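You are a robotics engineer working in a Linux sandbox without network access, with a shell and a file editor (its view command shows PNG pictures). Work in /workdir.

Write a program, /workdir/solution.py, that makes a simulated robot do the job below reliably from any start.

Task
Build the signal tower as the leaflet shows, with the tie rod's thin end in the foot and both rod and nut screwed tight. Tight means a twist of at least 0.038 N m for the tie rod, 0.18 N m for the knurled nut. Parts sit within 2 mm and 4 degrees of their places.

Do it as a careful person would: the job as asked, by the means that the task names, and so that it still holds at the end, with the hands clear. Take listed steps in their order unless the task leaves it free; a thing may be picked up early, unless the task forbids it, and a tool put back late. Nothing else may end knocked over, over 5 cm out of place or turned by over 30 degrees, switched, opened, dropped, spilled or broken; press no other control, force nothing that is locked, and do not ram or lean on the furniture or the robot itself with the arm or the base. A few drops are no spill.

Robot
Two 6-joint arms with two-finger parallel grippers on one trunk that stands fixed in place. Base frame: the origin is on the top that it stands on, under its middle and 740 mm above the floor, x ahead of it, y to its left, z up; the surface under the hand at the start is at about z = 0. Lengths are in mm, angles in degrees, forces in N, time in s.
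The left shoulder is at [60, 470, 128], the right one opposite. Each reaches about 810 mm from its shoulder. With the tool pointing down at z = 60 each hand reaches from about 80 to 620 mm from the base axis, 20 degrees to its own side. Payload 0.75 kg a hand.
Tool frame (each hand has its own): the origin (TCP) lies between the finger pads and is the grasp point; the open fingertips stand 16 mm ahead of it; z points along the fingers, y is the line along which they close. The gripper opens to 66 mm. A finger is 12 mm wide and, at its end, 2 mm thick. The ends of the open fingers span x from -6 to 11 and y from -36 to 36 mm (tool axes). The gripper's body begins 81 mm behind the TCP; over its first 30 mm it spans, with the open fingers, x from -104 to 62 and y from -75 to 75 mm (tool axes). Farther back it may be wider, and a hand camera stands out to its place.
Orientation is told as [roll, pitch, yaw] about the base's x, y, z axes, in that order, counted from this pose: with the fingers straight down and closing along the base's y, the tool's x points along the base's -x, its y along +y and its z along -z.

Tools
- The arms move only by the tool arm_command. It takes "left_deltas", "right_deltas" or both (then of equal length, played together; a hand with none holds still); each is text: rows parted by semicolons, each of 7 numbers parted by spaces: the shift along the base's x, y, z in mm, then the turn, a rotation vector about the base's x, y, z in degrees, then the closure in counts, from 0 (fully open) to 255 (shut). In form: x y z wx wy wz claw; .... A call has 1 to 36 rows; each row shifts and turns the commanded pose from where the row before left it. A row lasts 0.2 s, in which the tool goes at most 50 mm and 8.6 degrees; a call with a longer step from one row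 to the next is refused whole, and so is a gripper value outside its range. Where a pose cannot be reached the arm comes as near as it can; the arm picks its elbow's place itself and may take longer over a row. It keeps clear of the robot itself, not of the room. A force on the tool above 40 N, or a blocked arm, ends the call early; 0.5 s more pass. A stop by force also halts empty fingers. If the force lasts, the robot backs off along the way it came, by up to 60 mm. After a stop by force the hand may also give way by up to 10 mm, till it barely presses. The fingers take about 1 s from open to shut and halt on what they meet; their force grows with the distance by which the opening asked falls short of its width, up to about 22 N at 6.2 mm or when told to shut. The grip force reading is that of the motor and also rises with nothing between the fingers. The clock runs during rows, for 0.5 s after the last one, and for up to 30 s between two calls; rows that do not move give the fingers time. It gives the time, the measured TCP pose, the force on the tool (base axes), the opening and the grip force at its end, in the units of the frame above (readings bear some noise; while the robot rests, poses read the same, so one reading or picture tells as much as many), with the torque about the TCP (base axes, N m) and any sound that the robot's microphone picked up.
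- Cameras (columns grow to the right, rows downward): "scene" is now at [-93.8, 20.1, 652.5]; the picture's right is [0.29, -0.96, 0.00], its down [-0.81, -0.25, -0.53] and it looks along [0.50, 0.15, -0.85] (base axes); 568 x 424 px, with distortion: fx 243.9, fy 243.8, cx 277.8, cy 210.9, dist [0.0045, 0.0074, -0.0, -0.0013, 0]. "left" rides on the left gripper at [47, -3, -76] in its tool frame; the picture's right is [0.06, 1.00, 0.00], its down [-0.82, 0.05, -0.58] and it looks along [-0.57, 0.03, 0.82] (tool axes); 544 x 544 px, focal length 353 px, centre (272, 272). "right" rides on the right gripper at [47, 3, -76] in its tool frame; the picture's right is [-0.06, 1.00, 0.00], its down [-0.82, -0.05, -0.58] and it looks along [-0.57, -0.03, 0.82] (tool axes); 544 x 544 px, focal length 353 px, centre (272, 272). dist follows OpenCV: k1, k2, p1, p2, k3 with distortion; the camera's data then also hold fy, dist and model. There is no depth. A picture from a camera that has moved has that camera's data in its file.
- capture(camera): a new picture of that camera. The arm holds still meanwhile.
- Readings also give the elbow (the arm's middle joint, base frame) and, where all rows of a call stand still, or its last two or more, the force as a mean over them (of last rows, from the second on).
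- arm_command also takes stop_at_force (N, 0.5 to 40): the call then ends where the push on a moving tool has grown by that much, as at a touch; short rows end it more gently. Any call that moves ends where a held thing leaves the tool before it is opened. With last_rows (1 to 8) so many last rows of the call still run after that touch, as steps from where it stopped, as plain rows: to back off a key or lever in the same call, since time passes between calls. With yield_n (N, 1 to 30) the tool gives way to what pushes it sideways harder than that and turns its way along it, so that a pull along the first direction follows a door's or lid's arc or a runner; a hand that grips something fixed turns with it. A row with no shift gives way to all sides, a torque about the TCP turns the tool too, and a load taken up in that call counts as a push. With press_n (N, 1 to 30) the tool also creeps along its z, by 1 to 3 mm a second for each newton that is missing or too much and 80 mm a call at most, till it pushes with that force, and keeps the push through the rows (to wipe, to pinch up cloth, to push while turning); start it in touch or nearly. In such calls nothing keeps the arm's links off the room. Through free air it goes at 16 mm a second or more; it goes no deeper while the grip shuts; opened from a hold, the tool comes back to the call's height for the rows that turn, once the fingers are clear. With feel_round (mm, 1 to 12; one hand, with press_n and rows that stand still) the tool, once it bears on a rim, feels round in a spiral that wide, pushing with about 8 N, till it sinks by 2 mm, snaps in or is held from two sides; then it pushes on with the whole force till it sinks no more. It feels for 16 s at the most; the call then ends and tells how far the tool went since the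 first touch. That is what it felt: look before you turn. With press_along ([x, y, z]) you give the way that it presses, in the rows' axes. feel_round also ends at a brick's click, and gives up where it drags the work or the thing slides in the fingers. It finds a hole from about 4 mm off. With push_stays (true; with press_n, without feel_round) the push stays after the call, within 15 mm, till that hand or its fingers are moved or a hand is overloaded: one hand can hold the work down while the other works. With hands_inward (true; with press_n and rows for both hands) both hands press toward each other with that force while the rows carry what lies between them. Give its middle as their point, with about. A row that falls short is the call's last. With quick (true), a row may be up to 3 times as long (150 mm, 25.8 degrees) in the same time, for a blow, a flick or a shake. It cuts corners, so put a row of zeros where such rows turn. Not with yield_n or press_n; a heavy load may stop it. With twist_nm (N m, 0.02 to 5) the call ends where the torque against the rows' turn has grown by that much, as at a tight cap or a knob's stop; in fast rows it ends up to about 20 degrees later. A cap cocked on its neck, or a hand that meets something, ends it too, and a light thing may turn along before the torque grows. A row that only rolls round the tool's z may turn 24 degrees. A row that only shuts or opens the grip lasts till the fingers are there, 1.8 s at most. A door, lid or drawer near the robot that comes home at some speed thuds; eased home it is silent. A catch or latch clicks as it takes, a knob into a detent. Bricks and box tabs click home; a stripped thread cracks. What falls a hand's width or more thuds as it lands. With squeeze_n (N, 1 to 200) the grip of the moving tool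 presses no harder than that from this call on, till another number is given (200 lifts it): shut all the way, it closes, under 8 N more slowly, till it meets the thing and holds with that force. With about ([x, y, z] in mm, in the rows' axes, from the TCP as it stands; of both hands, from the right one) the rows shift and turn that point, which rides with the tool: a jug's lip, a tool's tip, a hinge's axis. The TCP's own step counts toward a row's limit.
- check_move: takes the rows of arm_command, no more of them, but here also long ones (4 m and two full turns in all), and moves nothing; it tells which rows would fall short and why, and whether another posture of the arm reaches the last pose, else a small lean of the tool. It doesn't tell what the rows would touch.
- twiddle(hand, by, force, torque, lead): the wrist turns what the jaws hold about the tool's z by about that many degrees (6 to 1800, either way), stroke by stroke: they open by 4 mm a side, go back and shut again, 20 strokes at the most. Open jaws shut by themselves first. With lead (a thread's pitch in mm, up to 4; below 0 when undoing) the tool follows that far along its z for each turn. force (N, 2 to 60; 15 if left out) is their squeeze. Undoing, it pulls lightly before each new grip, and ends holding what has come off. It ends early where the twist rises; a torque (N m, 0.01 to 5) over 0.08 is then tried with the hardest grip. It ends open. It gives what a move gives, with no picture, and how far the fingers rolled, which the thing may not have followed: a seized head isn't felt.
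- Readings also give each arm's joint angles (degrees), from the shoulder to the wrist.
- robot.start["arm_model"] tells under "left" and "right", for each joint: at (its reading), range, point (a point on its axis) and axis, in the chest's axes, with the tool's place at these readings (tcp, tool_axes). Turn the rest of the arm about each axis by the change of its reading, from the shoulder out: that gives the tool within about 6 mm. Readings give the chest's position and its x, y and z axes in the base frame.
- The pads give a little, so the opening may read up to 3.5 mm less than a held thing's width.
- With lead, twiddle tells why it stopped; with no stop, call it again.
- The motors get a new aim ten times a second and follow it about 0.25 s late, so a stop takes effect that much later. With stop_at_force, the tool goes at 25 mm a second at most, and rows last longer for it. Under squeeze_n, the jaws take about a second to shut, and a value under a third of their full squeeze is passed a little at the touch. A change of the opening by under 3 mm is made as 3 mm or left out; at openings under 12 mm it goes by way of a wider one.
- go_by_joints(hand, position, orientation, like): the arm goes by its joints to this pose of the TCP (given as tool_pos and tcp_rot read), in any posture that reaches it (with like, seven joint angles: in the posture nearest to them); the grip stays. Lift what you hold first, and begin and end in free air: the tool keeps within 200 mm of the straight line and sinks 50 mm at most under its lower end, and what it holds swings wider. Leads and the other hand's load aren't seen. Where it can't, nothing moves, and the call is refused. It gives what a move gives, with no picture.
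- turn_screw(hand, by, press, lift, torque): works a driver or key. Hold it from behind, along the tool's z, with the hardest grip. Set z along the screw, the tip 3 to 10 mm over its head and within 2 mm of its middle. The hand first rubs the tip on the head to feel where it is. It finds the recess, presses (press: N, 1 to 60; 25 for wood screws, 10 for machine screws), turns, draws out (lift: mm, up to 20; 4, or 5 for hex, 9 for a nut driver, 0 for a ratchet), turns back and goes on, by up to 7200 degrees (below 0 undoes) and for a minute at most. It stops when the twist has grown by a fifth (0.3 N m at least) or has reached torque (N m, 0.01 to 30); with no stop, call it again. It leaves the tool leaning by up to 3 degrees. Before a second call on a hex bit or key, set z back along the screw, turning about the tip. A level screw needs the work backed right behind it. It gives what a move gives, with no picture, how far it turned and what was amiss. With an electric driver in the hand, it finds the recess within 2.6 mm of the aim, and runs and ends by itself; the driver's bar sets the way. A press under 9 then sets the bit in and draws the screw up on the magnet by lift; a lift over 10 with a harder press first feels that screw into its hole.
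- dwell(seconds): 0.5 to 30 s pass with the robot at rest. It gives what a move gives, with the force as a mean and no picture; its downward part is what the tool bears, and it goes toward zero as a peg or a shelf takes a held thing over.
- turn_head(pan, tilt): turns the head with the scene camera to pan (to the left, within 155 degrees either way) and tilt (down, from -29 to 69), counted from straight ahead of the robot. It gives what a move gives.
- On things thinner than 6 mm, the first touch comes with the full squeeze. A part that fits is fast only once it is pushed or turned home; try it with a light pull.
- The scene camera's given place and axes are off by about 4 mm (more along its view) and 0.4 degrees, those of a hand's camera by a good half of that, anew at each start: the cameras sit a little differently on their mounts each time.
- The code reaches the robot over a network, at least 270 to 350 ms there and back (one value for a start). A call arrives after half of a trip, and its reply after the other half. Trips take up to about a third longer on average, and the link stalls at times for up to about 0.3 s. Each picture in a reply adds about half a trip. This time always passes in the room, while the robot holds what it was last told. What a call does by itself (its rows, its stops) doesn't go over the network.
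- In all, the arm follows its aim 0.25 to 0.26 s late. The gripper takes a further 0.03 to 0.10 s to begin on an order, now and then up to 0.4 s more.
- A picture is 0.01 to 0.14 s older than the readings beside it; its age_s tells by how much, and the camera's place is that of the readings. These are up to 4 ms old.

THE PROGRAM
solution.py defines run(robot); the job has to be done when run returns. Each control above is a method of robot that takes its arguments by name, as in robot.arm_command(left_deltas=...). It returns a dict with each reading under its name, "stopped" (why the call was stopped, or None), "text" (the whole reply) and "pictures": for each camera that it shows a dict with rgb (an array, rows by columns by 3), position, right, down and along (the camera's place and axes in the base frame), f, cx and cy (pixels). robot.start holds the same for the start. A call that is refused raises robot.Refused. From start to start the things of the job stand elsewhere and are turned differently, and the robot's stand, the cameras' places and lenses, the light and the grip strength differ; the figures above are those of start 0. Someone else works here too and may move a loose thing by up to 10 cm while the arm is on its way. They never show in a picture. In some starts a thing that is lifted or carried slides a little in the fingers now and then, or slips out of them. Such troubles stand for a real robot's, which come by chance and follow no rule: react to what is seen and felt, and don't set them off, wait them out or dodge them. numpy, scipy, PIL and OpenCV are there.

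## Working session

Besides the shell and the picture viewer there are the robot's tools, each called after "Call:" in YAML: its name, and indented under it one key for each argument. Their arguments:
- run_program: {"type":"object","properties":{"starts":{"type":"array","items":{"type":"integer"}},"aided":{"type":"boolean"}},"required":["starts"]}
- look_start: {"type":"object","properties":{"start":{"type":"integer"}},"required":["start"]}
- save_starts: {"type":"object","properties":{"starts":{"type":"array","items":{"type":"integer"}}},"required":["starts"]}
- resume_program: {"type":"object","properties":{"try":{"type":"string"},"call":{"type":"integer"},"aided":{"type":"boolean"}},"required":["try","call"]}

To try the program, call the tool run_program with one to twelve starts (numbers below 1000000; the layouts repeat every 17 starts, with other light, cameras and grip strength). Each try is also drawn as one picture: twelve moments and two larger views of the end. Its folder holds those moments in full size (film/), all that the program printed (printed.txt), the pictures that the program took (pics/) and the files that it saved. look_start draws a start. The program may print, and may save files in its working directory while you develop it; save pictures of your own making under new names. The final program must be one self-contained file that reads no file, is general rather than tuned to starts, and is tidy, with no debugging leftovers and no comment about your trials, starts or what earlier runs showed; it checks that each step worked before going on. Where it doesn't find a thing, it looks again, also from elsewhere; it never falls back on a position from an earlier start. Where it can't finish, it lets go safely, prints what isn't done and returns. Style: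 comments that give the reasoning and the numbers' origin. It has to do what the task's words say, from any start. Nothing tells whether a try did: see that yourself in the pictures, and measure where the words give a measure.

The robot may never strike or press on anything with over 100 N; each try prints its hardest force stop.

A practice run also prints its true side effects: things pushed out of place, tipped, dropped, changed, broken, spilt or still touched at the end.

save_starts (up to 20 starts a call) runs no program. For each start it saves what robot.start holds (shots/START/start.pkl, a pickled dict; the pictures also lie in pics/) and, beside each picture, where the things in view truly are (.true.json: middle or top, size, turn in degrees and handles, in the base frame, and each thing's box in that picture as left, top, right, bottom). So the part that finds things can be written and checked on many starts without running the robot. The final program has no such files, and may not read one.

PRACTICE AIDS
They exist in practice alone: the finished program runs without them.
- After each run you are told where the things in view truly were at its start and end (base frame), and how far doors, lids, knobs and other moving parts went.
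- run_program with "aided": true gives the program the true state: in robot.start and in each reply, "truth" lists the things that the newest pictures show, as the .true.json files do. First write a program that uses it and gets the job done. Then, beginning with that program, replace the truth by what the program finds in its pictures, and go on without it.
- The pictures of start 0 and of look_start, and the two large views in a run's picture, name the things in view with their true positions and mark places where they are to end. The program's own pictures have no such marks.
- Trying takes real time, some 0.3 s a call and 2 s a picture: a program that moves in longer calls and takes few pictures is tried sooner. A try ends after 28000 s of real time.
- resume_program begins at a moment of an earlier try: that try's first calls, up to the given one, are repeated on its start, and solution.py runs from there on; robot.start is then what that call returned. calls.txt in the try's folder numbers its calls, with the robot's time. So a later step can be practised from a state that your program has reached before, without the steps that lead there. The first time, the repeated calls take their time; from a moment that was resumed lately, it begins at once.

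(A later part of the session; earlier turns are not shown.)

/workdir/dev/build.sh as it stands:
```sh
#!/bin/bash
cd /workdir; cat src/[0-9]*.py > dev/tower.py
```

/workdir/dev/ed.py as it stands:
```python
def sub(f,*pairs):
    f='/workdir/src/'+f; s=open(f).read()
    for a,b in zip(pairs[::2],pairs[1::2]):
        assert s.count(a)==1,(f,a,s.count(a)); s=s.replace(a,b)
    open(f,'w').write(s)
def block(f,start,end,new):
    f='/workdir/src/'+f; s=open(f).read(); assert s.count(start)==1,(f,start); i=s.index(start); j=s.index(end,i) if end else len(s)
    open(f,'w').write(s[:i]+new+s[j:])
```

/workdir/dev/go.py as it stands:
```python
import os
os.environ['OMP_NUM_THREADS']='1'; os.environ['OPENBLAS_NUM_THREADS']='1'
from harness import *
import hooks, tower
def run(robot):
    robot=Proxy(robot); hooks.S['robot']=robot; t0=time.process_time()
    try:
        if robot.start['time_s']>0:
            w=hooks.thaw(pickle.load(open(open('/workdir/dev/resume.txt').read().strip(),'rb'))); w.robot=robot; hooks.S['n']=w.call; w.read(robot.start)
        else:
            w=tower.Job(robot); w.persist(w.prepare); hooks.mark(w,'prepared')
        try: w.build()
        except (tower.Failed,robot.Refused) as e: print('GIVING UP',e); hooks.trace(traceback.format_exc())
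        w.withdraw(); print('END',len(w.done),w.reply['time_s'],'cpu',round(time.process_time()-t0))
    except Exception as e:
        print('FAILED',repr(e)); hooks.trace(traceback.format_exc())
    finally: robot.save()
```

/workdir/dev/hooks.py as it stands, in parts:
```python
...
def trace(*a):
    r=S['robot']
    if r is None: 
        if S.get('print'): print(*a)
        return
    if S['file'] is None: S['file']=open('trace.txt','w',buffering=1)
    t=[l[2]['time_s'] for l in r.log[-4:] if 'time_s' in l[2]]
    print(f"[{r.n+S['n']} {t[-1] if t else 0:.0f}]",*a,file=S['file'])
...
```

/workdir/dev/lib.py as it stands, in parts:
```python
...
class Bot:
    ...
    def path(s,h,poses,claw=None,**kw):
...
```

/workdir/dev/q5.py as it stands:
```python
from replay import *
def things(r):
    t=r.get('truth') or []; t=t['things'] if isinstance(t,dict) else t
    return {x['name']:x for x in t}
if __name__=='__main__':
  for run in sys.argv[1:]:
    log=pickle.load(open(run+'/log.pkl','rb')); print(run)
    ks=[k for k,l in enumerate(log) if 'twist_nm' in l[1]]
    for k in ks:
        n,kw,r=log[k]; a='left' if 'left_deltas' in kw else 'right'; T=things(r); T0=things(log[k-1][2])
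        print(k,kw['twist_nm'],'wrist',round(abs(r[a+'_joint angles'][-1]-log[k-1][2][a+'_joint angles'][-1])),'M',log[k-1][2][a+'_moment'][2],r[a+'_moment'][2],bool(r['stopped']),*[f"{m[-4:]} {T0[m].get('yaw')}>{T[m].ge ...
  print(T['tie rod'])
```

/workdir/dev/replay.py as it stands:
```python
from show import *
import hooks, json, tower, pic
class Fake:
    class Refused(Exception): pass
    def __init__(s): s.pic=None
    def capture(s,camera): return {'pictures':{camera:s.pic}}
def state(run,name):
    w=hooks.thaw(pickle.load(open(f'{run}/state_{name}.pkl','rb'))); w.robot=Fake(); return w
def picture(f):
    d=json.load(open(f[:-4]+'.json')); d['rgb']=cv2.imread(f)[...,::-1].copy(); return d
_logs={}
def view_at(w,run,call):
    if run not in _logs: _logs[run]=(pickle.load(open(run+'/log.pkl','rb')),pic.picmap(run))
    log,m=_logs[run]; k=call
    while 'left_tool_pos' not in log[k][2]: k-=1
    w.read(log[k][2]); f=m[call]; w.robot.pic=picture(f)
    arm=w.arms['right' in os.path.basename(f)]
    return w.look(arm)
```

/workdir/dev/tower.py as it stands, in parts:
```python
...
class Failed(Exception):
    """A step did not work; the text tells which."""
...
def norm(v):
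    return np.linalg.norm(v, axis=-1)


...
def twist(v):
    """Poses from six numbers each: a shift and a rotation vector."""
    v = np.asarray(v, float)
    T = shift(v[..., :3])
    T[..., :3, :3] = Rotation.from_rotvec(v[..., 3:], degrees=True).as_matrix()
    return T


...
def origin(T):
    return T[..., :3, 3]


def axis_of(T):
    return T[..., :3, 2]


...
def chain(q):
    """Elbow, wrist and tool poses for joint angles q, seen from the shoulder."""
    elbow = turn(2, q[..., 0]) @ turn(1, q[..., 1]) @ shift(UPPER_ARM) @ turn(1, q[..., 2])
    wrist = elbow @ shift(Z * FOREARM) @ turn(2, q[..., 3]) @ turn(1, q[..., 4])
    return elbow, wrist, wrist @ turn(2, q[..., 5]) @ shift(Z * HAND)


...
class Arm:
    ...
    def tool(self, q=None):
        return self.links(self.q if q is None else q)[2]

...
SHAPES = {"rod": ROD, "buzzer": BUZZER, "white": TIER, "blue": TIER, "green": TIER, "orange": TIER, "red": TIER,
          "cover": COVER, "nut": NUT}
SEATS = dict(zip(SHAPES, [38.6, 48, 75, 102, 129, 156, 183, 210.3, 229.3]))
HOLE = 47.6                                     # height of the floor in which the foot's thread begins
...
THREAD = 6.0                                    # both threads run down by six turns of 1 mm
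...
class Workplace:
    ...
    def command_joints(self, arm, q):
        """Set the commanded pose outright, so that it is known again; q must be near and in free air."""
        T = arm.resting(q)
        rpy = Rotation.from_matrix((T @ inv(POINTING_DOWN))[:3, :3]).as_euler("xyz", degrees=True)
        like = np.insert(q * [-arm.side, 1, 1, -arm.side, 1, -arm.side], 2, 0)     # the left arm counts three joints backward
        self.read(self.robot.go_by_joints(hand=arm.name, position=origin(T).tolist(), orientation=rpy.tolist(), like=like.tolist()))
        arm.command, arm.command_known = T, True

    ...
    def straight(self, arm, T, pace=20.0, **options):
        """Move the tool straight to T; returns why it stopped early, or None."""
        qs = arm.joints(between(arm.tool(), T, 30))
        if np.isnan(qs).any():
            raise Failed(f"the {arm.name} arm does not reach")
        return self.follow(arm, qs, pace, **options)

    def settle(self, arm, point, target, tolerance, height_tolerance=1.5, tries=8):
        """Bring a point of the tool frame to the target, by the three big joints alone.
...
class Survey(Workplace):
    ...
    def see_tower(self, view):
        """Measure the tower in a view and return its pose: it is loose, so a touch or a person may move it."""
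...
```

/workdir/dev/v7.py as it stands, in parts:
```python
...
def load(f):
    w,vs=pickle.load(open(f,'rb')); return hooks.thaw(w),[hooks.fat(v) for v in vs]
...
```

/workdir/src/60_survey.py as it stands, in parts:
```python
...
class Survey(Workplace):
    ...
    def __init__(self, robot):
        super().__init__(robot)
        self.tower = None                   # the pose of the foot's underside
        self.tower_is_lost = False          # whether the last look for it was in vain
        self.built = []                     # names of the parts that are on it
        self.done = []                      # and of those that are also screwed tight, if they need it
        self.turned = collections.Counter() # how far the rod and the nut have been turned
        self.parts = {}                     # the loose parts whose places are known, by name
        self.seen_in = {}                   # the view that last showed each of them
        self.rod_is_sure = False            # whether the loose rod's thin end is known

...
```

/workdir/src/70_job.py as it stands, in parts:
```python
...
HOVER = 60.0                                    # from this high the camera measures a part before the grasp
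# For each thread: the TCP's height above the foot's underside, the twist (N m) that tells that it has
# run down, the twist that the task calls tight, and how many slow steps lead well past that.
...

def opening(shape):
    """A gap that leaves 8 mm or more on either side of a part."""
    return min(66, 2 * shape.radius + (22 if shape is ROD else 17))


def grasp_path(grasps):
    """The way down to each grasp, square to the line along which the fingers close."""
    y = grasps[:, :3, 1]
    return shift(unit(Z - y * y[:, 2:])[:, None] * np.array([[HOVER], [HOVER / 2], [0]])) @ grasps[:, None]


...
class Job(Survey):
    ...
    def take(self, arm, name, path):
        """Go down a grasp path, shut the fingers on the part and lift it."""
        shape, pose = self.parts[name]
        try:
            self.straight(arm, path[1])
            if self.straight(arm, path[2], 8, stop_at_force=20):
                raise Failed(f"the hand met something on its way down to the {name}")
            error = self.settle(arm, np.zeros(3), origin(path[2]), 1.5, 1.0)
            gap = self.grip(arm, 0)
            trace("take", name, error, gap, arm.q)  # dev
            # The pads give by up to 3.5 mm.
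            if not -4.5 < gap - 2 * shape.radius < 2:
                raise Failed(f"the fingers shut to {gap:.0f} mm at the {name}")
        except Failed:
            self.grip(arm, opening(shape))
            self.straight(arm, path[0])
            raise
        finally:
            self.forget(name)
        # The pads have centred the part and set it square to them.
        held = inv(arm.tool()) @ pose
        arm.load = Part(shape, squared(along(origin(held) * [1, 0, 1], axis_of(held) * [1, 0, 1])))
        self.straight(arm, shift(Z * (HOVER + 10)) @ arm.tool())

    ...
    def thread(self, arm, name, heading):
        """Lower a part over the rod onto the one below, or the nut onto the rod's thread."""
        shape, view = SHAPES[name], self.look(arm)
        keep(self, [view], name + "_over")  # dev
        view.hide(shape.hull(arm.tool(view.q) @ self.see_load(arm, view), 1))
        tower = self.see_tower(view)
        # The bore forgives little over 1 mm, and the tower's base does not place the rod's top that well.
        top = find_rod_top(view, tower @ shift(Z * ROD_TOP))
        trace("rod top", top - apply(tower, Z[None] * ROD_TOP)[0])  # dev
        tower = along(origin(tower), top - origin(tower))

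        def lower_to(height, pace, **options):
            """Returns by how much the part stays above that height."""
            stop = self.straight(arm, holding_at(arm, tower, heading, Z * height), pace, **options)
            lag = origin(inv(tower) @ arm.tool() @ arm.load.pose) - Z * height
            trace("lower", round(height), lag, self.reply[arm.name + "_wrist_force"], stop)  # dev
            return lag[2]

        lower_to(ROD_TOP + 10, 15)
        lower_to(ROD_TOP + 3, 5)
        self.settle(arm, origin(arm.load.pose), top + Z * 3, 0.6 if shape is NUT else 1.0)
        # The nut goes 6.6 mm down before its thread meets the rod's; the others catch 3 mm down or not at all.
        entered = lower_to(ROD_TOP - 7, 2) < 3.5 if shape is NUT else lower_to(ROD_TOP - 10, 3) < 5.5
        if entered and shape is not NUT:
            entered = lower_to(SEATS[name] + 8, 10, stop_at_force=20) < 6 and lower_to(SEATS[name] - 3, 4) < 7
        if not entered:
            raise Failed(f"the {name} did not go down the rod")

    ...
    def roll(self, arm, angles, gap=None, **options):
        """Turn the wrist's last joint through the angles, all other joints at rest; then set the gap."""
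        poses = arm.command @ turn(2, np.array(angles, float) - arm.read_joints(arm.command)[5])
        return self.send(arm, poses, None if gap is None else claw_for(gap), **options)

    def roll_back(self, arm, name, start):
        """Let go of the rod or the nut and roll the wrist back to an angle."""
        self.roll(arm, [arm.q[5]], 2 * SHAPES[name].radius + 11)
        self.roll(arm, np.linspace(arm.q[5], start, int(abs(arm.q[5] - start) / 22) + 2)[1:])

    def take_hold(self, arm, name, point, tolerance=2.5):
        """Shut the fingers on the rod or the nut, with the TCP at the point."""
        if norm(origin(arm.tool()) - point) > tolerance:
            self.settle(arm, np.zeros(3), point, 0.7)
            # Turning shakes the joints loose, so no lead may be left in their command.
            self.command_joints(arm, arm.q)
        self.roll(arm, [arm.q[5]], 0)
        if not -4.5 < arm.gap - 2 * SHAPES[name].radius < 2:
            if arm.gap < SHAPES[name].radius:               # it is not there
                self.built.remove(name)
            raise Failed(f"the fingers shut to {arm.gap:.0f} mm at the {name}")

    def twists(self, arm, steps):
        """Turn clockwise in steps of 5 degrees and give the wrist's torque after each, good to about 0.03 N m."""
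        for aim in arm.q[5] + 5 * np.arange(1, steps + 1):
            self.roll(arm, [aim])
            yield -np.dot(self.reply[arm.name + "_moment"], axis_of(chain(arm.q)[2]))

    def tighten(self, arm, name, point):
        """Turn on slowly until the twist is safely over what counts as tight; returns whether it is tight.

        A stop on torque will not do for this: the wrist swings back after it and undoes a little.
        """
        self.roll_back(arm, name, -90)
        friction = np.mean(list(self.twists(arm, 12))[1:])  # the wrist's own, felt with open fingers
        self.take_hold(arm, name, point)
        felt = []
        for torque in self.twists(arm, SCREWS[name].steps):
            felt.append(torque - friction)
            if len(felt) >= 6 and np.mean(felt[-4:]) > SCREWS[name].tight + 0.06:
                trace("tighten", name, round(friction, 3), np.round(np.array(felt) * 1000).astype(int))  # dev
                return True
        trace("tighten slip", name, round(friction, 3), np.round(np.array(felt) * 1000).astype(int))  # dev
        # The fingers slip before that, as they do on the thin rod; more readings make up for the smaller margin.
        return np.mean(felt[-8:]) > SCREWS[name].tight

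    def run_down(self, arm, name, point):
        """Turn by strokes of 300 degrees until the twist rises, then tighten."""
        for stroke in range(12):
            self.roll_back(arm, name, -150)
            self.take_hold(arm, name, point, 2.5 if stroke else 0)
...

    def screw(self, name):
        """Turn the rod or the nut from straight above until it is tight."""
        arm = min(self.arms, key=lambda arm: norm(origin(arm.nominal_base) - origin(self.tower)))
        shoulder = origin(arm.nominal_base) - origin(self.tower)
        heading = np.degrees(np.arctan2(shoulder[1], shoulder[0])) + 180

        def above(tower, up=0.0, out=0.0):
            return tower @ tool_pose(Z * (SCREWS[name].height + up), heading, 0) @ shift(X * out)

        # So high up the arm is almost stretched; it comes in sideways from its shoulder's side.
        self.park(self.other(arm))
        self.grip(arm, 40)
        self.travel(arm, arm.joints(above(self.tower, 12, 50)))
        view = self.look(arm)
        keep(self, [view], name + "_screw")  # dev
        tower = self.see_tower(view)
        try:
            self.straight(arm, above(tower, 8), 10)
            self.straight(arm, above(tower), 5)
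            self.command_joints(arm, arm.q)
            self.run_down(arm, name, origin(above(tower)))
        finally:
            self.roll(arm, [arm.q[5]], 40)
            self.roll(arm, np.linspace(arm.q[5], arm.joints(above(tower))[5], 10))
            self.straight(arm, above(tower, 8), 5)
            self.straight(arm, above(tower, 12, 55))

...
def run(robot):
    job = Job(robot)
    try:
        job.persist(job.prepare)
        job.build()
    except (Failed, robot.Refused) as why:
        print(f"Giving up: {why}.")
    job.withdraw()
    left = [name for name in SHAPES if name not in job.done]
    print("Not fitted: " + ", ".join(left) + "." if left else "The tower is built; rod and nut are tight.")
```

```bash
cd /workdir; cat > dev/q8.py <<'EOF'
from q5 import *
from scipy.spatial.transform import Rotation as R
run,a,b=sys.argv[1],int(sys.argv[2]),int(sys.argv[3])
log=pickle.load(open(run+'/log.pkl','rb')); cmd=None
for k in range(a,b+1):
    n,kw,r=log[k]
    if 'left_tool_pos' not in r: continue
    s='left' if 'left_deltas' in kw or kw.get('hand')=='left' else 'right'; T=things(r); rows=kw.get(s+'_deltas','').split(';')
    q6=r[s+'_joint angles'][-1]*(-1 if s=='left' else 1)
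    d=sum(float(x.split()[5]) for x in rows) if n=='arm_command' else 0
    cmd=q6 if cmd is None or n=='go_by_joints' else cmd-d
    print(k,n[:3],len(rows),rows[-1][-3:],'q6',q6,'rot',r[s+'_tcp_rot'][2],'lag %.2f'%(cmd-q6),'M',r[s+'_moment'][2],r[s+'_finger_gap'],r[s+'_gripper_force'],'STOP' if r['stopped'] else '',*[f"{m[-4:]} {x.get('yaw')}" for m,x in T.items() if m in('tie rod','knurled nut','tower foot')])
EOF
python3 dev/q8.py runs/038_start43 152 202; python3 dev/q8.py runs/038_start36 410 442
```

```text
152 arm 16 182 q6 -149.4 rot 73.5 lag 0.00 M -0.05 19.0 0.1   rod 86.0  nut -27.0 foot -90.0
153 arm 2 255 q6 -149.8 rot 73.9 lag 0.96 M 0.08 7.0 20.5   rod 86.0  nut -27.0 foot -90.0
154 arm 16 255 q6 149.0 rot 135.1 lag 0.97 M 0.05 7.0 20.2   rod 148.0  nut -27.0 foot -90.0
155 arm 2 182 q6 148.9 rot 135.1 lag -0.06 M -0.03 19.0 0.0   rod 148.0  nut -27.0 foot -90.0
156 arm 16 182 q6 -149.6 rot 73.7 lag 0.20 M -0.01 19.0 0.1   rod 148.0  nut -27.0 foot -90.0
157 arm 2 255 q6 -150.0 rot 74.0 lag 0.93 M -0.01 7.0 20.2   rod 148.0  nut -27.0 foot -90.0
158 arm 16 255 q6 149.1 rot 135.0 lag 0.87 M 0.05 7.0 20.0   rod -150.0  nut -27.0 foot -90.0
159 arm 2 182 q6 149.2 rot 134.8 lag -0.21 M -0.03 19.0 0.1   rod -151.0  nut -27.0 foot -90.0
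160 arm 16 182 q6 -149.6 rot 73.7 lag 0.20 M -0.02 19.0 0.1   rod -151.0  nut -27.0 foot -90.0
161 arm 2 255 q6 -149.9 rot 74.1 lag 0.89 M -0.09 7.0 20.0   rod -150.0  nut -27.0 foot -90.0
162 arm 16 255 q6 149.3 rot 134.6 lag 0.67 M 0.04 7.0 19.6   rod -90.0  nut -27.0 foot -90.0
163 arm 2 182 q6 149.6 rot 134.4 lag -0.27 M -0.06 19.0 0.1   rod -90.0  nut -27.0 foot -90.0
164 arm 16 182 q6 -149.3 rot 73.4 lag -0.10 M -0.05 19.0 0.0   rod -90.0  nut -27.0 foot -90.0
165 arm 2 255 q6 -149.7 rot 73.8 lag 0.94 M 0.01 7.0 19.9   rod -90.0  nut -27.0 foot -90.0
166 arm 16 255 q6 149.0 rot 135.1 lag 0.97 M 0.09 7.0 20.0   rod -165.0  nut -27.0 foot -90.0
167 arm 2 182 q6 149.0 rot 135.1 lag -0.09 M -0.02 19.0 0.1   rod -165.0  nut -27.0 foot -90.0
168 arm 16 182 q6 -149.4 rot 73.5 lag -0.00 M -0.02 19.0 0.0   rod -165.0  nut -27.0 foot -90.0
169 arm 2 255 q6 -149.9 rot 74.1 lag 1.14 M 0.05 7.0 19.7   rod -165.0  nut -27.0 foot -90.0
170 arm 16 255 q6 149.0 rot 135.0 lag 0.97 M 0.07 7.0 20.4   rod -165.0  nut -27.0 foot -90.0
171 arm 2 182 q6 149.1 rot 134.9 lag -0.13 M -0.06 19.0 0.0   rod -165.0  nut -27.0 foot -90.0
172 arm 13 182 q6 -89.4 rot 13.5 lag -0.13 M -0.02 19.0 0.1   rod -165.0  nut -27.0 foot -90.0
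173 arm 1 182 q6 -84.8 rot 8.9 lag 0.85 M 0.06 19.0 0.1   rod -165.0  nut -27.0 foot -90.0
174 arm 1 182 q6 -80.0 rot 4.1 lag 1.04 M 0.05 19.0 0.0   rod -165.0  nut -27.0 foot -90.0
175 arm 1 182 q6 -75.0 rot -0.9 lag 1.03 M 0.01 19.0 0.0   rod -165.0  nut -27.0 foot -90.0
176 arm 1 182 q6 -69.9 rot -6.0 lag 0.92 M 0.07 19.0 0.0   rod -165.0  nut -27.0 foot -90.0
177 arm 1 182 q6 -64.8 rot -11.2 lag 0.81 M 0.06 19.0 0.1   rod -165.0  nut -27.0 foot -90.0
178 arm 1 182 q6 -59.9 rot -15.9 lag 0.90 M 0.03 19.0 0.1   rod -165.0  nut -27.0 foot -90.0
179 arm 1 182 q6 -55.2 rot -20.7 lag 1.19 M 0.03 19.0 0.1   rod -165.0  nut -27.0 foot -90.0
180 arm 1 182 q6 -50.0 rot -26.0 lag 0.98 M 0.07 19.0 0.1   rod -165.0  nut -27.0 foot -90.0
181 arm 1 182 q6 -45.0 rot -31.0 lag 0.97 M 0.1 19.0 0.0   rod -165.0  nut -27.0 foot -90.0
182 arm 1 182 q6 -40.0 rot -35.9 lag 0.96 M 0.07 19.0 0.0   rod -165.0  nut -27.0 foot -90.0
183 arm 1 182 q6 -35.0 rot -40.9 lag 0.95 M 0.06 19.0 0.1   rod -165.0  nut -27.0 foot -90.0
184 arm 1 182 q6 -30.0 rot -45.9 lag 0.94 M 0.04 19.0 0.1   rod -165.0  nut -27.0 foot -90.0
185 arm 2 255 q6 -30.0 rot -46.0 lag 0.28 M 0.01 7.0 20.5   rod -165.0  nut -27.0 foot -90.0
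186 arm 1 255 q6 -25.8 rot -50.1 lag 1.14 M 0.09 7.0 20.2   rod -165.0  nut -27.0 foot -90.0
187 arm 1 255 q6 -20.7 rot -55.3 lag 1.03 M 0.09 7.0 20.1   rod -165.0  nut -27.0 foot -90.0
188 arm 1 255 q6 -15.8 rot -60.2 lag 1.12 M 0.12 7.0 20.1   rod -165.0  nut -27.0 foot -90.0
189 arm 1 255 q6 -10.7 rot -65.3 lag 1.01 M 0.12 7.0 20.0   rod -165.0  nut -27.0 foot -90.0
190 arm 1 255 q6 -5.7 rot -70.3 lag 1.00 M 0.14 7.0 19.7   rod -165.0  nut -27.0 foot -90.0
191 arm 1 255 q6 -0.7 rot -75.3 lag 0.99 M 0.08 7.0 20.3   rod -165.0  nut -27.0 foot -90.0
192 arm 1 255 q6 4.4 rot -80.3 lag 0.88 M 0.04 7.0 20.1   rod -165.0  nut -27.0 foot -90.0
193 arm 1 255 q6 9.4 rot -85.3 lag 0.87 M 0.07 7.0 20.0   rod -165.0  nut -27.0 foot -90.0
194 arm 1 255 q6 14.4 rot -90.2 lag 0.86 M 0.09 7.0 20.1   rod -165.0  nut -27.0 foot -90.0
195 arm 1 255 q6 19.2 rot -95.1 lag 1.05 M 0.14 7.0 19.3   rod -165.0  nut -27.0 foot -90.0
196 arm 1 255 q6 24.3 rot -100.2 lag 0.94 M 0.09 7.0 20.4   rod -165.0  nut -27.0 foot -90.0
197 arm 1 255 q6 29.3 rot -105.1 lag 0.93 M 0.07 7.0 20.0   rod -165.0  nut -27.0 foot -90.0
198 arm 1 255 q6 34.1 rot -109.9 lag 1.12 M 0.13 7.0 20.2   rod -165.0  nut -27.0 foot -90.0
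199 arm 1 255 q6 39.2 rot -115.0 lag 1.01 M 0.08 7.0 19.6   rod -165.0  nut -27.0 foot -90.0
200 arm 2 182 q6 39.3 rot -115.1 lag 0.04 M -0.04 19.0 0.1   rod -165.0  nut -27.0 foot -90.0
201 arm 11 182 q6 -149.5 rot 73.7 lag 0.10 M -0.06 19.0 0.1   rod -165.0  nut -27.0 foot -90.0
202 arm 2 255 q6 -149.8 rot 73.9 lag 0.83 M -0.02 7.0 20.0   rod -165.0  nut -27.0 foot -90.0
410 arm 16 255 q6 148.7 rot -71.7 lag 0.00 M 0.09 24.2 32.7   rod -166.0  nut -173.0 foot -91.0
411 arm 2 115 q6 148.8 rot -71.7 lag -1.31 M -0.09 36.1 0.0   rod -166.0  nut -173.0 foot -91.0
412 arm 16 115 q6 -149.7 rot -133.3 lag -1.38 M -0.05 36.1 0.1   rod -166.0  nut -173.0 foot -91.0
413 arm 2 255 q6 -150.1 rot -132.9 lag -0.63 M -0.04 24.3 33.4   rod -166.0  nut -173.0 foot -91.0
414 arm 16 255 q6 148.8 rot -71.7 lag -0.10 M 0.06 24.3 32.6   rod -166.0  nut -113.0 foot -91.0
415 arm 2 115 q6 148.7 rot -71.7 lag -1.18 M -0.02 36.1 0.0   rod -166.0  nut -113.0 foot -91.0
416 arm 16 115 q6 -150.0 rot -133.0 lag -1.08 M -0.03 36.1 0.0   rod -166.0  nut -113.0 foot -91.0
417 arm 2 255 q6 -150.4 rot -132.6 lag -0.67 M 0.05 24.3 33.3   rod -166.0  nut -113.0 foot -91.0
418 arm 16 255 q6 -82.0 rot 158.9 lag 230.70 M -0.15 24.2 33.2 STOP  rod -166.0  nut 178.0 foot -91.0
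419 arm 2 115 q6 -82.8 rot 159.7 lag 231.50 M -0.06 36.1 0.1   rod -166.0  nut 178.0 foot -91.0
420 arm 2 115 q6 -90.5 rot 167.4 lag 231.16 M -0.02 36.1 0.0   rod -166.0  nut 178.0 foot -91.0
421 arm 1 115 q6 -86.7 rot 163.6 lag 231.88 M 0.06 36.1 0.0   rod -166.0  nut 178.0 foot -91.0
422 arm 1 115 q6 -81.8 rot 158.7 lag 231.98 M 0.02 36.1 0.0   rod -166.0  nut 178.0 foot -91.0
423 arm 1 115 q6 -76.9 rot 153.8 lag 232.07 M 0.05 36.1 0.1   rod -166.0  nut 178.0 foot -91.0
424 arm 1 115 q6 -71.8 rot 148.7 lag 231.97 M 0.05 36.1 0.0   rod -166.0  nut 178.0 foot -91.0
425 arm 1 115 q6 -67.0 rot 143.9 lag 232.16 M 0.02 36.1 0.0   rod -166.0  nut 178.0 foot -91.0
426 arm 1 115 q6 -61.7 rot 138.6 lag 231.86 M 0.05 36.1 0.1   rod -166.0  nut 178.0 foot -91.0
427 arm 1 115 q6 -56.9 rot 133.8 lag 232.06 M 0.04 36.1 0.2   rod -166.0  nut 178.0 foot -91.0
428 arm 1 115 q6 -51.7 rot 128.6 lag 231.85 M 0.01 36.1 0.1   rod -166.0  nut 178.0 foot -91.0
429 arm 1 115 q6 -47.0 rot 123.9 lag 232.15 M 0.03 36.1 0.0   rod -166.0  nut 178.0 foot -91.0
430 arm 1 115 q6 -41.8 rot 118.7 lag 231.94 M 0.03 36.1 0.1   rod -166.0  nut 178.0 foot -91.0
431 arm 1 115 q6 -36.5 rot 113.5 lag 231.64 M 0.02 36.1 0.1   rod -166.0  nut 178.0 foot -91.0
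432 arm 1 115 q6 -31.8 rot 108.7 lag 231.94 M -0.01 36.1 0.1   rod -166.0  nut 178.0 foot -91.0
433 arm 2 255 q6 -32.2 rot 109.3 lag 231.07 M -0.14 24.7 32.8   rod -166.0  nut 179.0 foot -91.0
434 arm 1 255 q6 -28.9 rot 106.0 lag 232.30 M 0.1 24.4 33.6   rod -166.0  nut 179.0 foot -91.0
435 arm 1 255 q6 -23.7 rot 100.7 lag 232.10 M 0.14 24.3 32.5   rod -166.0  nut 177.0 foot -91.0
436 arm 1 255 q6 -18.7 rot 95.7 lag 232.09 M 0.22 24.2 32.9   rod -166.0  nut 172.0 foot -91.0
437 arm 1 255 q6 -13.7 rot 90.7 lag 232.09 M 0.22 24.2 32.8   rod -166.0  nut 167.0 foot -91.0
438 arm 1 255 q6 -8.7 rot 85.7 lag 232.09 M 0.23 24.2 32.8   rod -166.0  nut 162.0 foot -91.0
439 arm 1 255 q6 -4.0 rot 81.0 lag 232.38 M 0.29 24.2 33.0   rod -166.0  nut 158.0 foot -91.0
440 arm 1 255 q6 0.9 rot 76.1 lag 232.48 M 0.27 24.2 33.1   rod -166.0  nut 153.0 foot -91.0
441 arm 1 255 q6 6.1 rot 70.9 lag 232.27 M 0.28 24.2 33.3   rod -166.0  nut 148.0 foot -91.0
442 arm 2 100 q6 5.4 rot 71.5 lag 231.31 M -0.08 40.2 0.0   rod -166.0  nut 148.0 foot -91.0
```

```bash
cd /workdir; python3 - <<'EOF'
import sys; sys.path.insert(0,'dev')
from ed import *
block('70_job.py','# For each thread: the TCP','\n\ndef opening','''# For each thread: the TCP's height above the foot's underside, the twist (N m) that the task calls tight,
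# and how far it is turned quickly. On the thin rod the fingers slip harmlessly once it is home; the nut
# begins to bear a sixth of a turn before its six are up, and would drag the tower round if overdone.
Screw = collections.namedtuple("Screw", "height tight quick")
SCREWS = {"rod": Screw(HOLE + 165, 0.038, 360 * THREAD + 240), "nut": Screw(SEATS["nut"] + 22.5, 0.18, 360 * THREAD - 60)}
''')
block('70_job.py','    def take_hold(','    def screw(','''    def take_hold(self, arm, name, point, tolerance=2.5):
        """Shut the fingers on the rod or the nut, with the TCP at the point."""
        if norm(origin(arm.tool()) - point) > tolerance:
            self.settle(arm, np.zeros(3), point, 0.7)
            # Turning shakes the joints loose, so no lead may be left in their command.
            self.command_joints(arm, arm.q)
        self.roll(arm, [arm.q[5]], 0)

    def turn_on(self, arm, name, point, angles, **options):
        """Turn what the fingers hold; returns why the robot stopped early, or None."""
        if not fits(SHAPES[name], arm.gap) or norm(origin(arm.tool()) - point) > 6:
            raise Failed(f"the fingers have lost their hold of the {name}")
        before = arm.q[5]
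        stop = self.roll(arm, angles, **options)
        self.turned[name] += arm.q[5] - before
        return stop

    def wrist_torque(self, arm):
        """The torque against a clockwise turn, good to about 0.03 N m."""
        return -np.dot(self.reply[arm.name + "_moment"], axis_of(chain(arm.q)[2]))

    def run_down(self, arm, name, point):
        """Turn by quick strokes of 300 degrees, for as long as they can do no harm."""
        while self.turned[name] + 300 <= SCREWS[name].quick:
            self.roll_back(arm, name, -150)
            self.take_hold(arm, name, point)
            stop = self.turn_on(arm, name, point, np.cumsum([-150, 6, 6, 12] + [23] * 12), twist_nm=0.12)
            trace("stroke", name, round(self.turned[name]), arm.gap, origin(arm.tool()) - point, stop and stop[:30])  # dev
            if stop:
                return

    def feel_stroke(self, arm, name, point):
        """Turn by steps of 5 degrees until the twist is safely over what counts as tight, or the wrist
        is at its end; returns the twist. A stop on torque will not do: the wrist swings back after it."""
        self.roll_back(arm, name, -160)
        friction, felt = [], []
        for aim in range(-155, -80, 5):                     # the wrist's own friction, felt with open fingers
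            self.roll(arm, [aim])
            friction.append(self.wrist_torque(arm))
        self.take_hold(arm, name, point)
        for aim in range(-80, 165, 5):
            self.turn_on(arm, name, point, [aim])
            felt.append(self.wrist_torque(arm) - np.mean(friction[1:]))
            for count in (4, 8, 16, 32):                    # the margin is four standard errors
                if len(felt) > count and np.mean(felt[-count:]) > SCREWS[name].tight + 4 * 0.03 / count ** 0.5:
                    trace("tighten", name, round(np.mean(friction[1:]), 3), np.round(np.array(felt) * 1000).astype(int))  # dev
                    return np.mean(felt[-count:])
        trace("tighten slip", name, round(np.mean(friction[1:]), 3), np.round(np.array(felt) * 1000).astype(int))  # dev
        return np.mean(felt[-32:])

    def tighten(self, arm, name, point):
        """Turn on by feel until it is tight, or as tight as the fingers can make it; returns the twist."""
        tight, before = SCREWS[name].tight, 0
        for _ in range(10):
            twist_felt = self.feel_stroke(arm, name, point)
            # A twist that has risen but stays the same for two whole strokes means that the fingers slip.
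            if twist_felt > tight or min(twist_felt, before) > tight / 2:
                return twist_felt
            before = twist_felt
        raise Failed(f"the {name} did not get tight")

''')
sub('70_job.py','''            self.command_joints(arm, arm.q)
            self.run_down(arm, name, origin(above(tower)))
''','''            self.command_joints(arm, arm.q)
            point = origin(above(tower))
            self.take_hold(arm, name, point, 0)
            if arm.gap < SHAPES[name].radius:
                self.built.remove(name)
                raise Failed(f"the {name} is not on the tower")
            self.run_down(arm, name, point)
            self.twists[name] = self.tighten(arm, name, point)
''','''            # The pads give by up to 3.5 mm.
            if not -4.5 < gap - 2 * shape.radius < 2:
''','''            if not fits(shape, gap):
''','''def grasp_path(''','''def fits(shape, gap):
    """Whether shut fingers with this gap hold such a part; their pads give by up to 3.5 mm."""
    return -4.5 < gap - 2 * shape.radius < 2


def grasp_path(''','''    print("Not fitted: " + ", ".join(left) + "." if left else "The tower is built; rod and nut are tight.")''',
'''    print("Not fitted: " + ", ".join(left) + "." if left else "The tower is built.")
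    for name, twist_felt in job.twists.items():
        short = "" if twist_felt >= SCREWS[name].tight else ", short of tight: the fingers slip on it"
        print(f"The {name} took a twist of {twist_felt:.3f} N m{short}.")''')
sub('60_survey.py','''        self.parts = {}                     # the loose''','''        self.twists = {}                    # and the twist that each of them took in the end
        self.parts = {}                     # the loose''')
EOF
sed -i 's/w.robot=robot; hooks.S/w.robot=robot; w.__dict__.setdefault("twists",{}); hooks.S/' dev/go.py; sed -i "s/print('END',len(w.done),/print('END',len(w.done),{k:round(v,3) for k,v in w.twists.items()},/" dev/go.py; sh dev/build.sh; cat dev/harness.py | head -40
```

```text
import pickle, sys, os, time, traceback, copy
sys.path.insert(0,'/workdir/dev')
import numpy as np
np.set_printoptions(precision=2,suppress=True,linewidth=200)
class Proxy:
    def __init__(s,robot):
        s._r=robot; s.start=robot.start; s.Refused=robot.Refused; s.n=0; s.log=[('start',{},s._slim(robot.start))]
    def _slim(s,r):
        r=dict(r)
        if r.get('pictures'): r['pictures']={k:{a:b for a,b in v.items() if a!='rgb'} for k,v in r['pictures'].items()}
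        return r
    def __getattr__(s,name):
        if name.startswith('__'): raise AttributeError(name)
        def f(**kw):
            r=getattr(s._r,name)(**kw); s.n+=1; s.log.append((name,kw,s._slim(r))); return r
        return f
    def save(s): pickle.dump(s.log,open('log.pkl','wb'))
def truth(robot):
    t=robot.start['truth']; t=t['things'] if isinstance(t,dict) else t
    return {x['name']:x for x in t}
def checkpoint(w,name):
    r=w.robot; w.robot=None
    try: pickle.dump(w,open(f'state_{name}.pkl','wb'))
    finally: w.robot=r
    print('CHECKPOINT',name,'call',r.n,'t',w.reply['time_s'])
def restore(path,robot):
    w=pickle.load(open(path,'rb')); w.robot=robot; return w
def keep(w,view,name):
    v=copy.copy(view); v.image=None; v.rgb=np.clip(v.rgb.round(),0,255).astype('u1'); pickle.dump((v,[copy.deepcopy(a) for a in w.arms]),open(f'view_{name}.pkl','wb'))
def reshape(w):
    import tower as t
    for n,(sh,P) in list(getattr(w,'parts',{}).items()):
        w.parts[n]=(t.ROD if 'rod' in n else t.NUT if 'nut' in n else t.COVER if 'cover' in n else t.BUZZER if 'buzz' in n else t.TIER,P)
    for a,(sh,I) in list(w.loads.items()):
        w.loads[a]=({204:t.ROD,16:t.NUT,19:t.COVER}.get(int(sh.height),t.TIER if len(sh.rings)==7 else t.BUZZER),I)
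    return w
def say(w,arm,tag=''):
    from tower import origin
    r=w.reply; print(f"[{w.robot.n} t={r['time_s']}] {tag}",'tcp',origin(arm.tool()),'cmd-read',origin(arm.command)-np.array(r[arm.name+'_tool_pos']),'F',r[arm.name+'_wrist_force'],'M',r[arm.name+'_moment'],'gap',arm.gap,r['stopped'] or '')
def extra(r):
```

```bash
cd /workdir; python3 - <<'EOF'
import sys; sys.path.insert(0,'dev')
from ed import *
sub('70_job.py','''    def take_hold(self, arm, name, point, tolerance=2.5):
        """Shut the fingers on the rod or the nut, with the TCP at the point."""
        if norm(origin(arm.tool()) - point) > tolerance:
''','''    def take_hold(self, arm, name, point):
        """Shut the fingers on the rod or the nut, with the TCP at the point."""
        if not self.turned[name] or norm(origin(arm.tool()) - point) > 2.5:
''','''            point = origin(above(tower))
            self.take_hold(arm, name, point, 0)
            if arm.gap < SHAPES[name].radius:
                self.built.remove(name)
                raise Failed(f"the {name} is not on the tower")
            self.run_down(arm, name, point)
            self.twists[name] = self.tighten(arm, name, point)
''','''            self.run_down(arm, name, origin(above(tower)))
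            self.twists[name] = self.tighten(arm, name, origin(above(tower)))
        except Failed:
            # If the very first grip on a tower just measured finds nothing, the part is not there.
            if self.turned[name] == turned_before and arm.gap < SHAPES[name].radius:
                self.built.remove(name)
            raise
''','''        tower = self.see_tower(view)
        try:
            self.straight(arm, above(tower, 8), 10)''','''        tower, turned_before = self.see_tower(view), self.turned[name]
        try:
            self.straight(arm, above(tower, 8), 10)''')
EOF
sh dev/build.sh; echo runs/038_start43/state_cover.pkl; echo /workdir/runs/038_start43/state_cover.pkl > dev/resume.txt; grep CHECKPOINT runs/038_start43/trace.txt | tail -1; cat solution.py
```

```text
runs/038_start43/state_cover.pkl
[497 844] ==== CHECKPOINT cover
import sys; sys.path.insert(0,'/workdir/dev')
from go import run
```

Call:
run_program:
  starts: [34,43,49,50,37,44,52,58]
  aided: true

```text
start 34: the program ran to its end; ended at 972 s after 557 calls; force stops 0; side effects: none; picture: runs/039_start34/film.png
truly, at the start (base frame, mm): buzzer middle [192.0, -181.0, 26.0], turned 104.0 degrees; white lamp tier middle [387.0, 143.0, 26.0], turned 0.0 degrees; blue lamp tier middle [276.0, -146.0, 26.0], turned -109.0 degrees; green lamp tier middle [147.0, 282.0, 26.0], turned 152.0 degrees; orange lamp tier middle [321.0, 271.0, 26.0], turned -134.0 degrees; red lamp tier middle [124.0, 196.0, 26.0], turned 111.0 degrees; tower cover middle [158.0, -103.0, 19.0], turned -56.0 degrees; tie rod middle [366.0, -158.0, 25.0], turned 0.0 degrees; knurled nut middle [326.0, -223.0, 17.0], turned 97.0 degrees; tower foot middle [215.0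, 20.0, 36.0], turned -90.0 degrees; tower kit board middle [260.0, 20.0, 13.0], turned -90.0 degrees; signal tower leaflet middle [527.0, 17.0, 133.0], turned -90.0 degrees
truly, at the end (base frame, mm): buzzer middle [215.0, 20.0, 74.0], turned 88.0 degrees; white lamp tier middle [215.0, 20.0, 100.0], turned -40.0 degrees; blue lamp tier middle [215.0, 20.0, 127.0], turned -117.0 degrees; green lamp tier middle [215.0, 20.0, 154.0], turned -160.0 degrees; orange lamp tier middle [215.0, 20.0, 181.0], turned -141.0 degrees; red lamp tier middle [215.0, 21.0, 208.0], turned 174.0 degrees; tower cover middle [216.0, 21.0, 228.0], turned -88.0 degrees; tie rod middle [215.0, 20.0, 150.0], turned -170.0 degrees; knurled nut middle [215.0, 20.0, 246.0], turned 126.0 degrees
Trying again: the nut did not go down the rod.
END 9 {'rod': np.float64(0.038), 'nut': np.float64(0.245)} 971.7 cpu 74

start 43: the program ran to its end; ended at 1065 s after 651 calls; force stops 0; side effects: none; picture: runs/039_start43/film.png
truly, at the start (base frame, mm): buzzer middle [146.0, -269.0, 26.0], turned 78.0 degrees; white lamp tier middle [274.0, 0.0, 26.0], turned -140.0 degrees; blue lamp tier middle [299.0, 94.0, 26.0], turned 52.0 degrees; green lamp tier middle [107.0, 308.0, 26.0], turned 74.0 degrees; orange lamp tier middle [301.0, 337.0, 26.0], turned 76.0 degrees; red lamp tier middle [93.0, 143.0, 26.0], turned 68.0 degrees; tower cover middle [98.0, -88.0, 19.0], turned 35.0 degrees; tie rod middle [316.0, -158.0, 25.0], turned 0.0 degrees; knurled nut middle [255.0, -261.0, 17.0], turned -27.0 degrees; signal tower leaflet middle [475.0, 38.0, 133.0], turned -91.0 degrees; tower kit board middle [210.0, 20.0, 13.0], turned -90.0 degrees; tower foot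 middle [165.0, 20.0, 36.0], turned -90.0 degrees
truly, at the end (base frame, mm): buzzer middle [166.0, 20.0, 74.0], turned 45.0 degrees; white lamp tier middle [166.0, 19.0, 100.0], turned -132.0 degrees; blue lamp tier middle [166.0, 19.0, 127.0], turned 34.0 degrees; green lamp tier middle [166.0, 19.0, 154.0], turned 151.0 degrees; orange lamp tier middle [166.0, 19.0, 181.0], turned 87.0 degrees; red lamp tier middle [166.0, 19.0, 208.0], turned 117.0 degrees; tower cover middle [166.0, 19.0, 228.0], turned -10.0 degrees; tie rod middle [166.0, 19.0, 150.0], turned -168.0 degrees; knurled nut middle [166.0, 19.0, 246.0], turned -92.0 degrees
Trying again: the nut did not go down the rod.
Trying again: the fingers have lost their hold of the nut.
END 9 {'rod': np.float64(0.043), 'nut': np.float64(0.268)} 1064.7 cpu 75

start 49: the program ran to its end; ended at 919 s after 504 calls; force stops 0; side effects: none; picture: runs/039_start49/film.png
truly, at the start (base frame, mm): buzzer middle [216.0, -331.0, 26.0], turned 19.0 degrees; white lamp tier middle [362.0, 111.0, 26.0], turned -166.0 degrees; blue lamp tier middle [408.0, -40.0, 26.0], turned 7.0 degrees; green lamp tier middle [93.0, 150.0, 17.0], turned 28.0 degrees; orange lamp tier middle [253.0, 250.0, 26.0], turned -115.0 degrees; red lamp tier middle [198.0, 92.0, 26.0], turned 87.0 degrees; tower cover middle [67.0, -167.0, 10.0], turned 158.0 degrees; tie rod middle [416.0, -208.0, 25.0], turned 0.0 degrees; knurled nut middle [274.0, -261.0, 17.0], turned 84.0 degrees
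truly, at the end (base frame, mm): buzzer middle [267.0, -32.0, 74.0], turned 168.0 degrees; white lamp tier middle [266.0, -32.0, 100.0], turned -173.0 degrees; blue lamp tier middle [267.0, -32.0, 127.0], turned -9.0 degrees; green lamp tier middle [267.0, -32.0, 154.0], turned 64.0 degrees; orange lamp tier middle [266.0, -32.0, 181.0], turned -57.0 degrees; red lamp tier middle [267.0, -32.0, 208.0], turned 125.0 degrees; tower cover middle [267.0, -32.0, 228.0], turned 75.0 degrees; tie rod middle [266.0, -32.0, 150.0], turned -169.0 degrees; knurled nut middle [266.0, -32.0, 246.0], turned 19.0 degrees
END 9 {'rod': np.float64(0.045), 'nut': np.float64(0.242)} 918.5 cpu 78

start 50: the program ran to its end; ended at 952 s after 508 calls; force stops 0; side effects: none; picture: runs/039_start50/film.png
truly, at the start (base frame, mm): buzzer middle [156.0, -216.0, 22.0], turned 105.0 degrees; white lamp tier middle [427.0, 116.0, 26.0], turned -171.0 degrees; blue lamp tier middle [310.0, -118.0, 26.0], turned -19.0 degrees; green lamp tier middle [213.0, 404.0, 22.0], turned 64.0 degrees; orange lamp tier middle [319.0, 336.0, 26.0], turned 73.0 degrees; red lamp tier middle [156.0, 223.0, 22.0], turned -108.0 degrees; tower cover middle [182.0, -68.0, 19.0], turned -96.0 degrees; tie rod middle [416.0, -108.0, 25.0], turned 0.0 degrees; knurled nut middle [305.0, -262.0, 11.0], turned 76.0 degrees; tower foot middle [265.0, 70.0, 36.0], turned -90.0 degrees; tower kit board middle [310.0, 70.0, 13.0], turned -90.0 degrees; signal tower leaflet middle [571.0, 69.0, 133.0], turned -90.0 degrees
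truly, at the end (base frame, mm): buzzer middle [265.0, 70.0, 74.0], turned 43.0 degrees; white lamp tier middle [265.0, 70.0, 100.0], turned 178.0 degrees; blue lamp tier middle [265.0, 70.0, 127.0], turned -34.0 degrees; green lamp tier middle [265.0, 69.0, 154.0], turned -87.0 degrees; orange lamp tier middle [265.0, 69.0, 181.0], turned 11.0 degrees; red lamp tier middle [265.0, 70.0, 208.0], turned -10.0 degrees; tower cover middle [265.0, 70.0, 228.0], turned -129.0 degrees; tie rod middle [265.0, 70.0, 150.0], turned -170.0 degrees; knurled nut middle [265.0, 70.0, 246.0], turned 117.0 degrees; tower foot middle [265.0, 70.0, 36.0], turned -90.0 degrees; tower kit board middle [310.0, 70.0, 13.0], turned -90.0 degrees
END 9 {'rod': np.float64(0.106), 'nut': np.float64(0.243)} 952.0 cpu 73

start 37: the program ran to its end; ended at 955 s after 509 calls; force stops 0; side effects: none; picture: runs/039_start37/film.png
truly, at the start (base frame, mm): buzzer middle [193.0, -395.0, 26.0], turned 164.0 degrees; white lamp tier middle [391.0, -32.0, 26.0], turned 124.0 degrees; blue lamp tier middle [326.0, -291.0, 26.0], turned -112.0 degrees; green lamp tier middle [179.0, 148.0, 26.0], turned 135.0 degrees; orange lamp tier middle [342.0, 261.0, 21.0], turned 94.0 degrees; red lamp tier middle [240.0, 70.0, 26.0], turned -90.0 degrees; tower cover middle [173.0, 36.0, 19.0], turned 6.0 degrees; tie rod middle [416.0, -258.0, 25.0], turned 0.0 degrees; knurled nut middle [293.0, -363.0, 17.0], turned 147.0 degrees; tower foot middle [265.0, -80.0, 36.0], turned -90.0 degrees; tower kit board middle [310.0, -80.0, 13.0], turned -90.0 degrees; signal tower leaflet middle [577.0, -79.0, 133.0], turned -91.0 degrees
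truly, at the end (base frame, mm): buzzer middle [266.0, -82.0, 74.0], turned 77.0 degrees; white lamp tier middle [266.0, -81.0, 100.0], turned 118.0 degrees; blue lamp tier middle [266.0, -82.0, 127.0], turned -98.0 degrees; green lamp tier middle [265.0, -82.0, 154.0], turned 168.0 degrees; orange lamp tier middle [265.0, -81.0, 181.0], turned 161.0 degrees; red lamp tier middle [265.0, -81.0, 208.0], turned -57.0 degrees; tower cover middle [265.0, -81.0, 228.0], turned 41.0 degrees; tie rod middle [266.0, -81.0, 150.0], turned -168.0 degrees; knurled nut middle [266.0, -81.0, 246.0], turned 96.0 degrees; tower foot middle [266.0, -81.0, 36.0], turned -92.0 degrees; tower kit board middle [310.0, -80.0, 13.0], turned -90.0 degrees
END 9 {'rod': np.float64(0.069), 'nut': np.float64(0.224)} 955.0 cpu 77

start 44: the program ran to its end; ended at 969 s after 514 calls; force stops 0; side effects: none; picture: runs/039_start44/film.png
truly, at the start (base frame, mm): buzzer middle [55.0, -220.0, 22.0], turned 26.0 degrees; white lamp tier middle [324.0, 30.0, 26.0], turned -46.0 degrees; blue lamp tier middle [264.0, -75.0, 26.0], turned 101.0 degrees; green lamp tier middle [53.0, 136.0, 21.0], turned -146.0 degrees; orange lamp tier middle [289.0, 333.0, 26.0], turned -77.0 degrees; red lamp tier middle [15.0, 227.0, 17.0], turned -113.0 degrees; tower cover middle [75.0, -103.0, 19.0], turned -23.0 degrees; tie rod middle [316.0, -158.0, 25.0], turned 0.0 degrees; knurled nut middle [234.0, -331.0, 8.0], turned 75.0 degrees; tower kit board middle [210.0, 20.0, 13.0], turned -90.0 degrees; signal tower leaflet middle [473.0, -31.0, 133.0], turned -90.0 degrees; tower foot middle [165.0, 20.0, 36.0], turned -90.0 degrees
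truly, at the end (base frame, mm): buzzer middle [165.0, 20.0, 74.0], turned -36.0 degrees; white lamp tier middle [165.0, 20.0, 100.0], turned -53.0 degrees; blue lamp tier middle [165.0, 20.0, 127.0], turned 90.0 degrees; green lamp tier middle [165.0, 20.0, 154.0], turned -82.0 degrees; orange lamp tier middle [165.0, 20.0, 181.0], turned -69.0 degrees; red lamp tier middle [165.0, 20.0, 208.0], turned -30.0 degrees; tower cover middle [165.0, 21.0, 228.0], turned -76.0 degrees; tie rod middle [165.0, 20.0, 150.0], turned -166.0 degrees; knurled nut middle [165.0, 20.0, 246.0], turned 176.0 degrees
END 9 {'rod': np.float64(0.071), 'nut': np.float64(0.242)} 968.9 cpu 76

start 52: the program ran to its end; ended at 870 s after 474 calls; force stops 0; side effects: none; picture: runs/039_start52/film.png
truly, at the start (base frame, mm): buzzer middle [105.0, -297.0, 26.0], turned 37.0 degrees; white lamp tier middle [338.0, 148.0, 26.0], turned 173.0 degrees; blue lamp tier middle [194.0, -135.0, 26.0], turned -170.0 degrees; green lamp tier middle [99.0, 318.0, 26.0], turned 65.0 degrees; orange lamp tier middle [207.0, 284.0, 26.0], turned 143.0 degrees; red lamp tier middle [72.0, 212.0, 26.0], turned 149.0 degrees; tower cover middle [53.0, -123.0, 14.0], turned -169.0 degrees; tie rod middle [316.0, -158.0, 25.0], turned 0.0 degrees; knurled nut middle [188.0, -252.0, 17.0], turned 0.0 degrees
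truly, at the end (base frame, mm): buzzer middle [165.0, 21.0, 74.0], turned -31.0 degrees; white lamp tier middle [165.0, 21.0, 100.0], turned 132.0 degrees; blue lamp tier middle [165.0, 20.0, 127.0], turned -179.0 degrees; green lamp tier middle [165.0, 20.0, 154.0], turned 174.0 degrees; orange lamp tier middle [165.0, 20.0, 181.0], turned -173.0 degrees; red lamp tier middle [165.0, 21.0, 208.0], turned -143.0 degrees; tower cover middle [165.0, 20.0, 228.0], turned 123.0 degrees; tie rod middle [165.0, 21.0, 150.0], turned -165.0 degrees; knurled nut middle [165.0, 21.0, 246.0], turned -91.0 degrees
END 9 {'rod': np.float64(0.1), 'nut': np.float64(0.244)} 870.2 cpu 69

start 58: the program ran to its end; ended at 981 s after 531 calls; force stops 0; side effects: none; picture: runs/039_start58/film.png
truly, at the start (base frame, mm): buzzer middle [131.0, -288.0, 26.0], turned -103.0 degrees; white lamp tier middle [305.0, 132.0, 26.0], turned -18.0 degrees; blue lamp tier middle [338.0, 5.0, 26.0], turned 179.0 degrees; green lamp tier middle [133.0, 320.0, 26.0], turned 135.0 degrees; orange lamp tier middle [308.0, 377.0, 17.0], turned 165.0 degrees; red lamp tier middle [145.0, 229.0, 26.0], turned 64.0 degrees; tower cover middle [180.0, -161.0, 19.0], turned 165.0 degrees; tie rod middle [366.0, -158.0, 25.0], turned 0.0 degrees; knurled nut middle [331.0, -248.0, 17.0], turned 95.0 degrees; signal tower leaflet middle [529.0, 0.0, 133.0], turned -90.0 degrees; tower kit board middle [260.0, 20.0, 13.0], turned -90.0 degrees; tower foot middle [215.0, 20.0, 36.0], turned -90.0 degrees
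truly, at the end (base frame, mm): buzzer middle [215.0, 20.0, 74.0], turned -157.0 degrees; white lamp tier middle [215.0, 20.0, 100.0], turned -14.0 degrees; blue lamp tier middle [215.0, 20.0, 127.0], turned 164.0 degrees; green lamp tier middle [215.0, 20.0, 154.0], turned -145.0 degrees; orange lamp tier middle [215.0, 20.0, 181.0], turned -172.0 degrees; red lamp tier middle [215.0, 21.0, 208.0], turned 138.0 degrees; tower cover middle [215.0, 21.0, 228.0], turned 134.0 degrees; tie rod middle [215.0, 20.0, 150.0], turned -171.0 degrees; knurled nut middle [215.0, 20.0, 246.0], turned 120.0 degrees
Trying again: the fingers shut to 0 mm at the nut.
END 9 {'rod': np.float64(0.113), 'nut': np.float64(0.243)} 980.9 cpu 74
```

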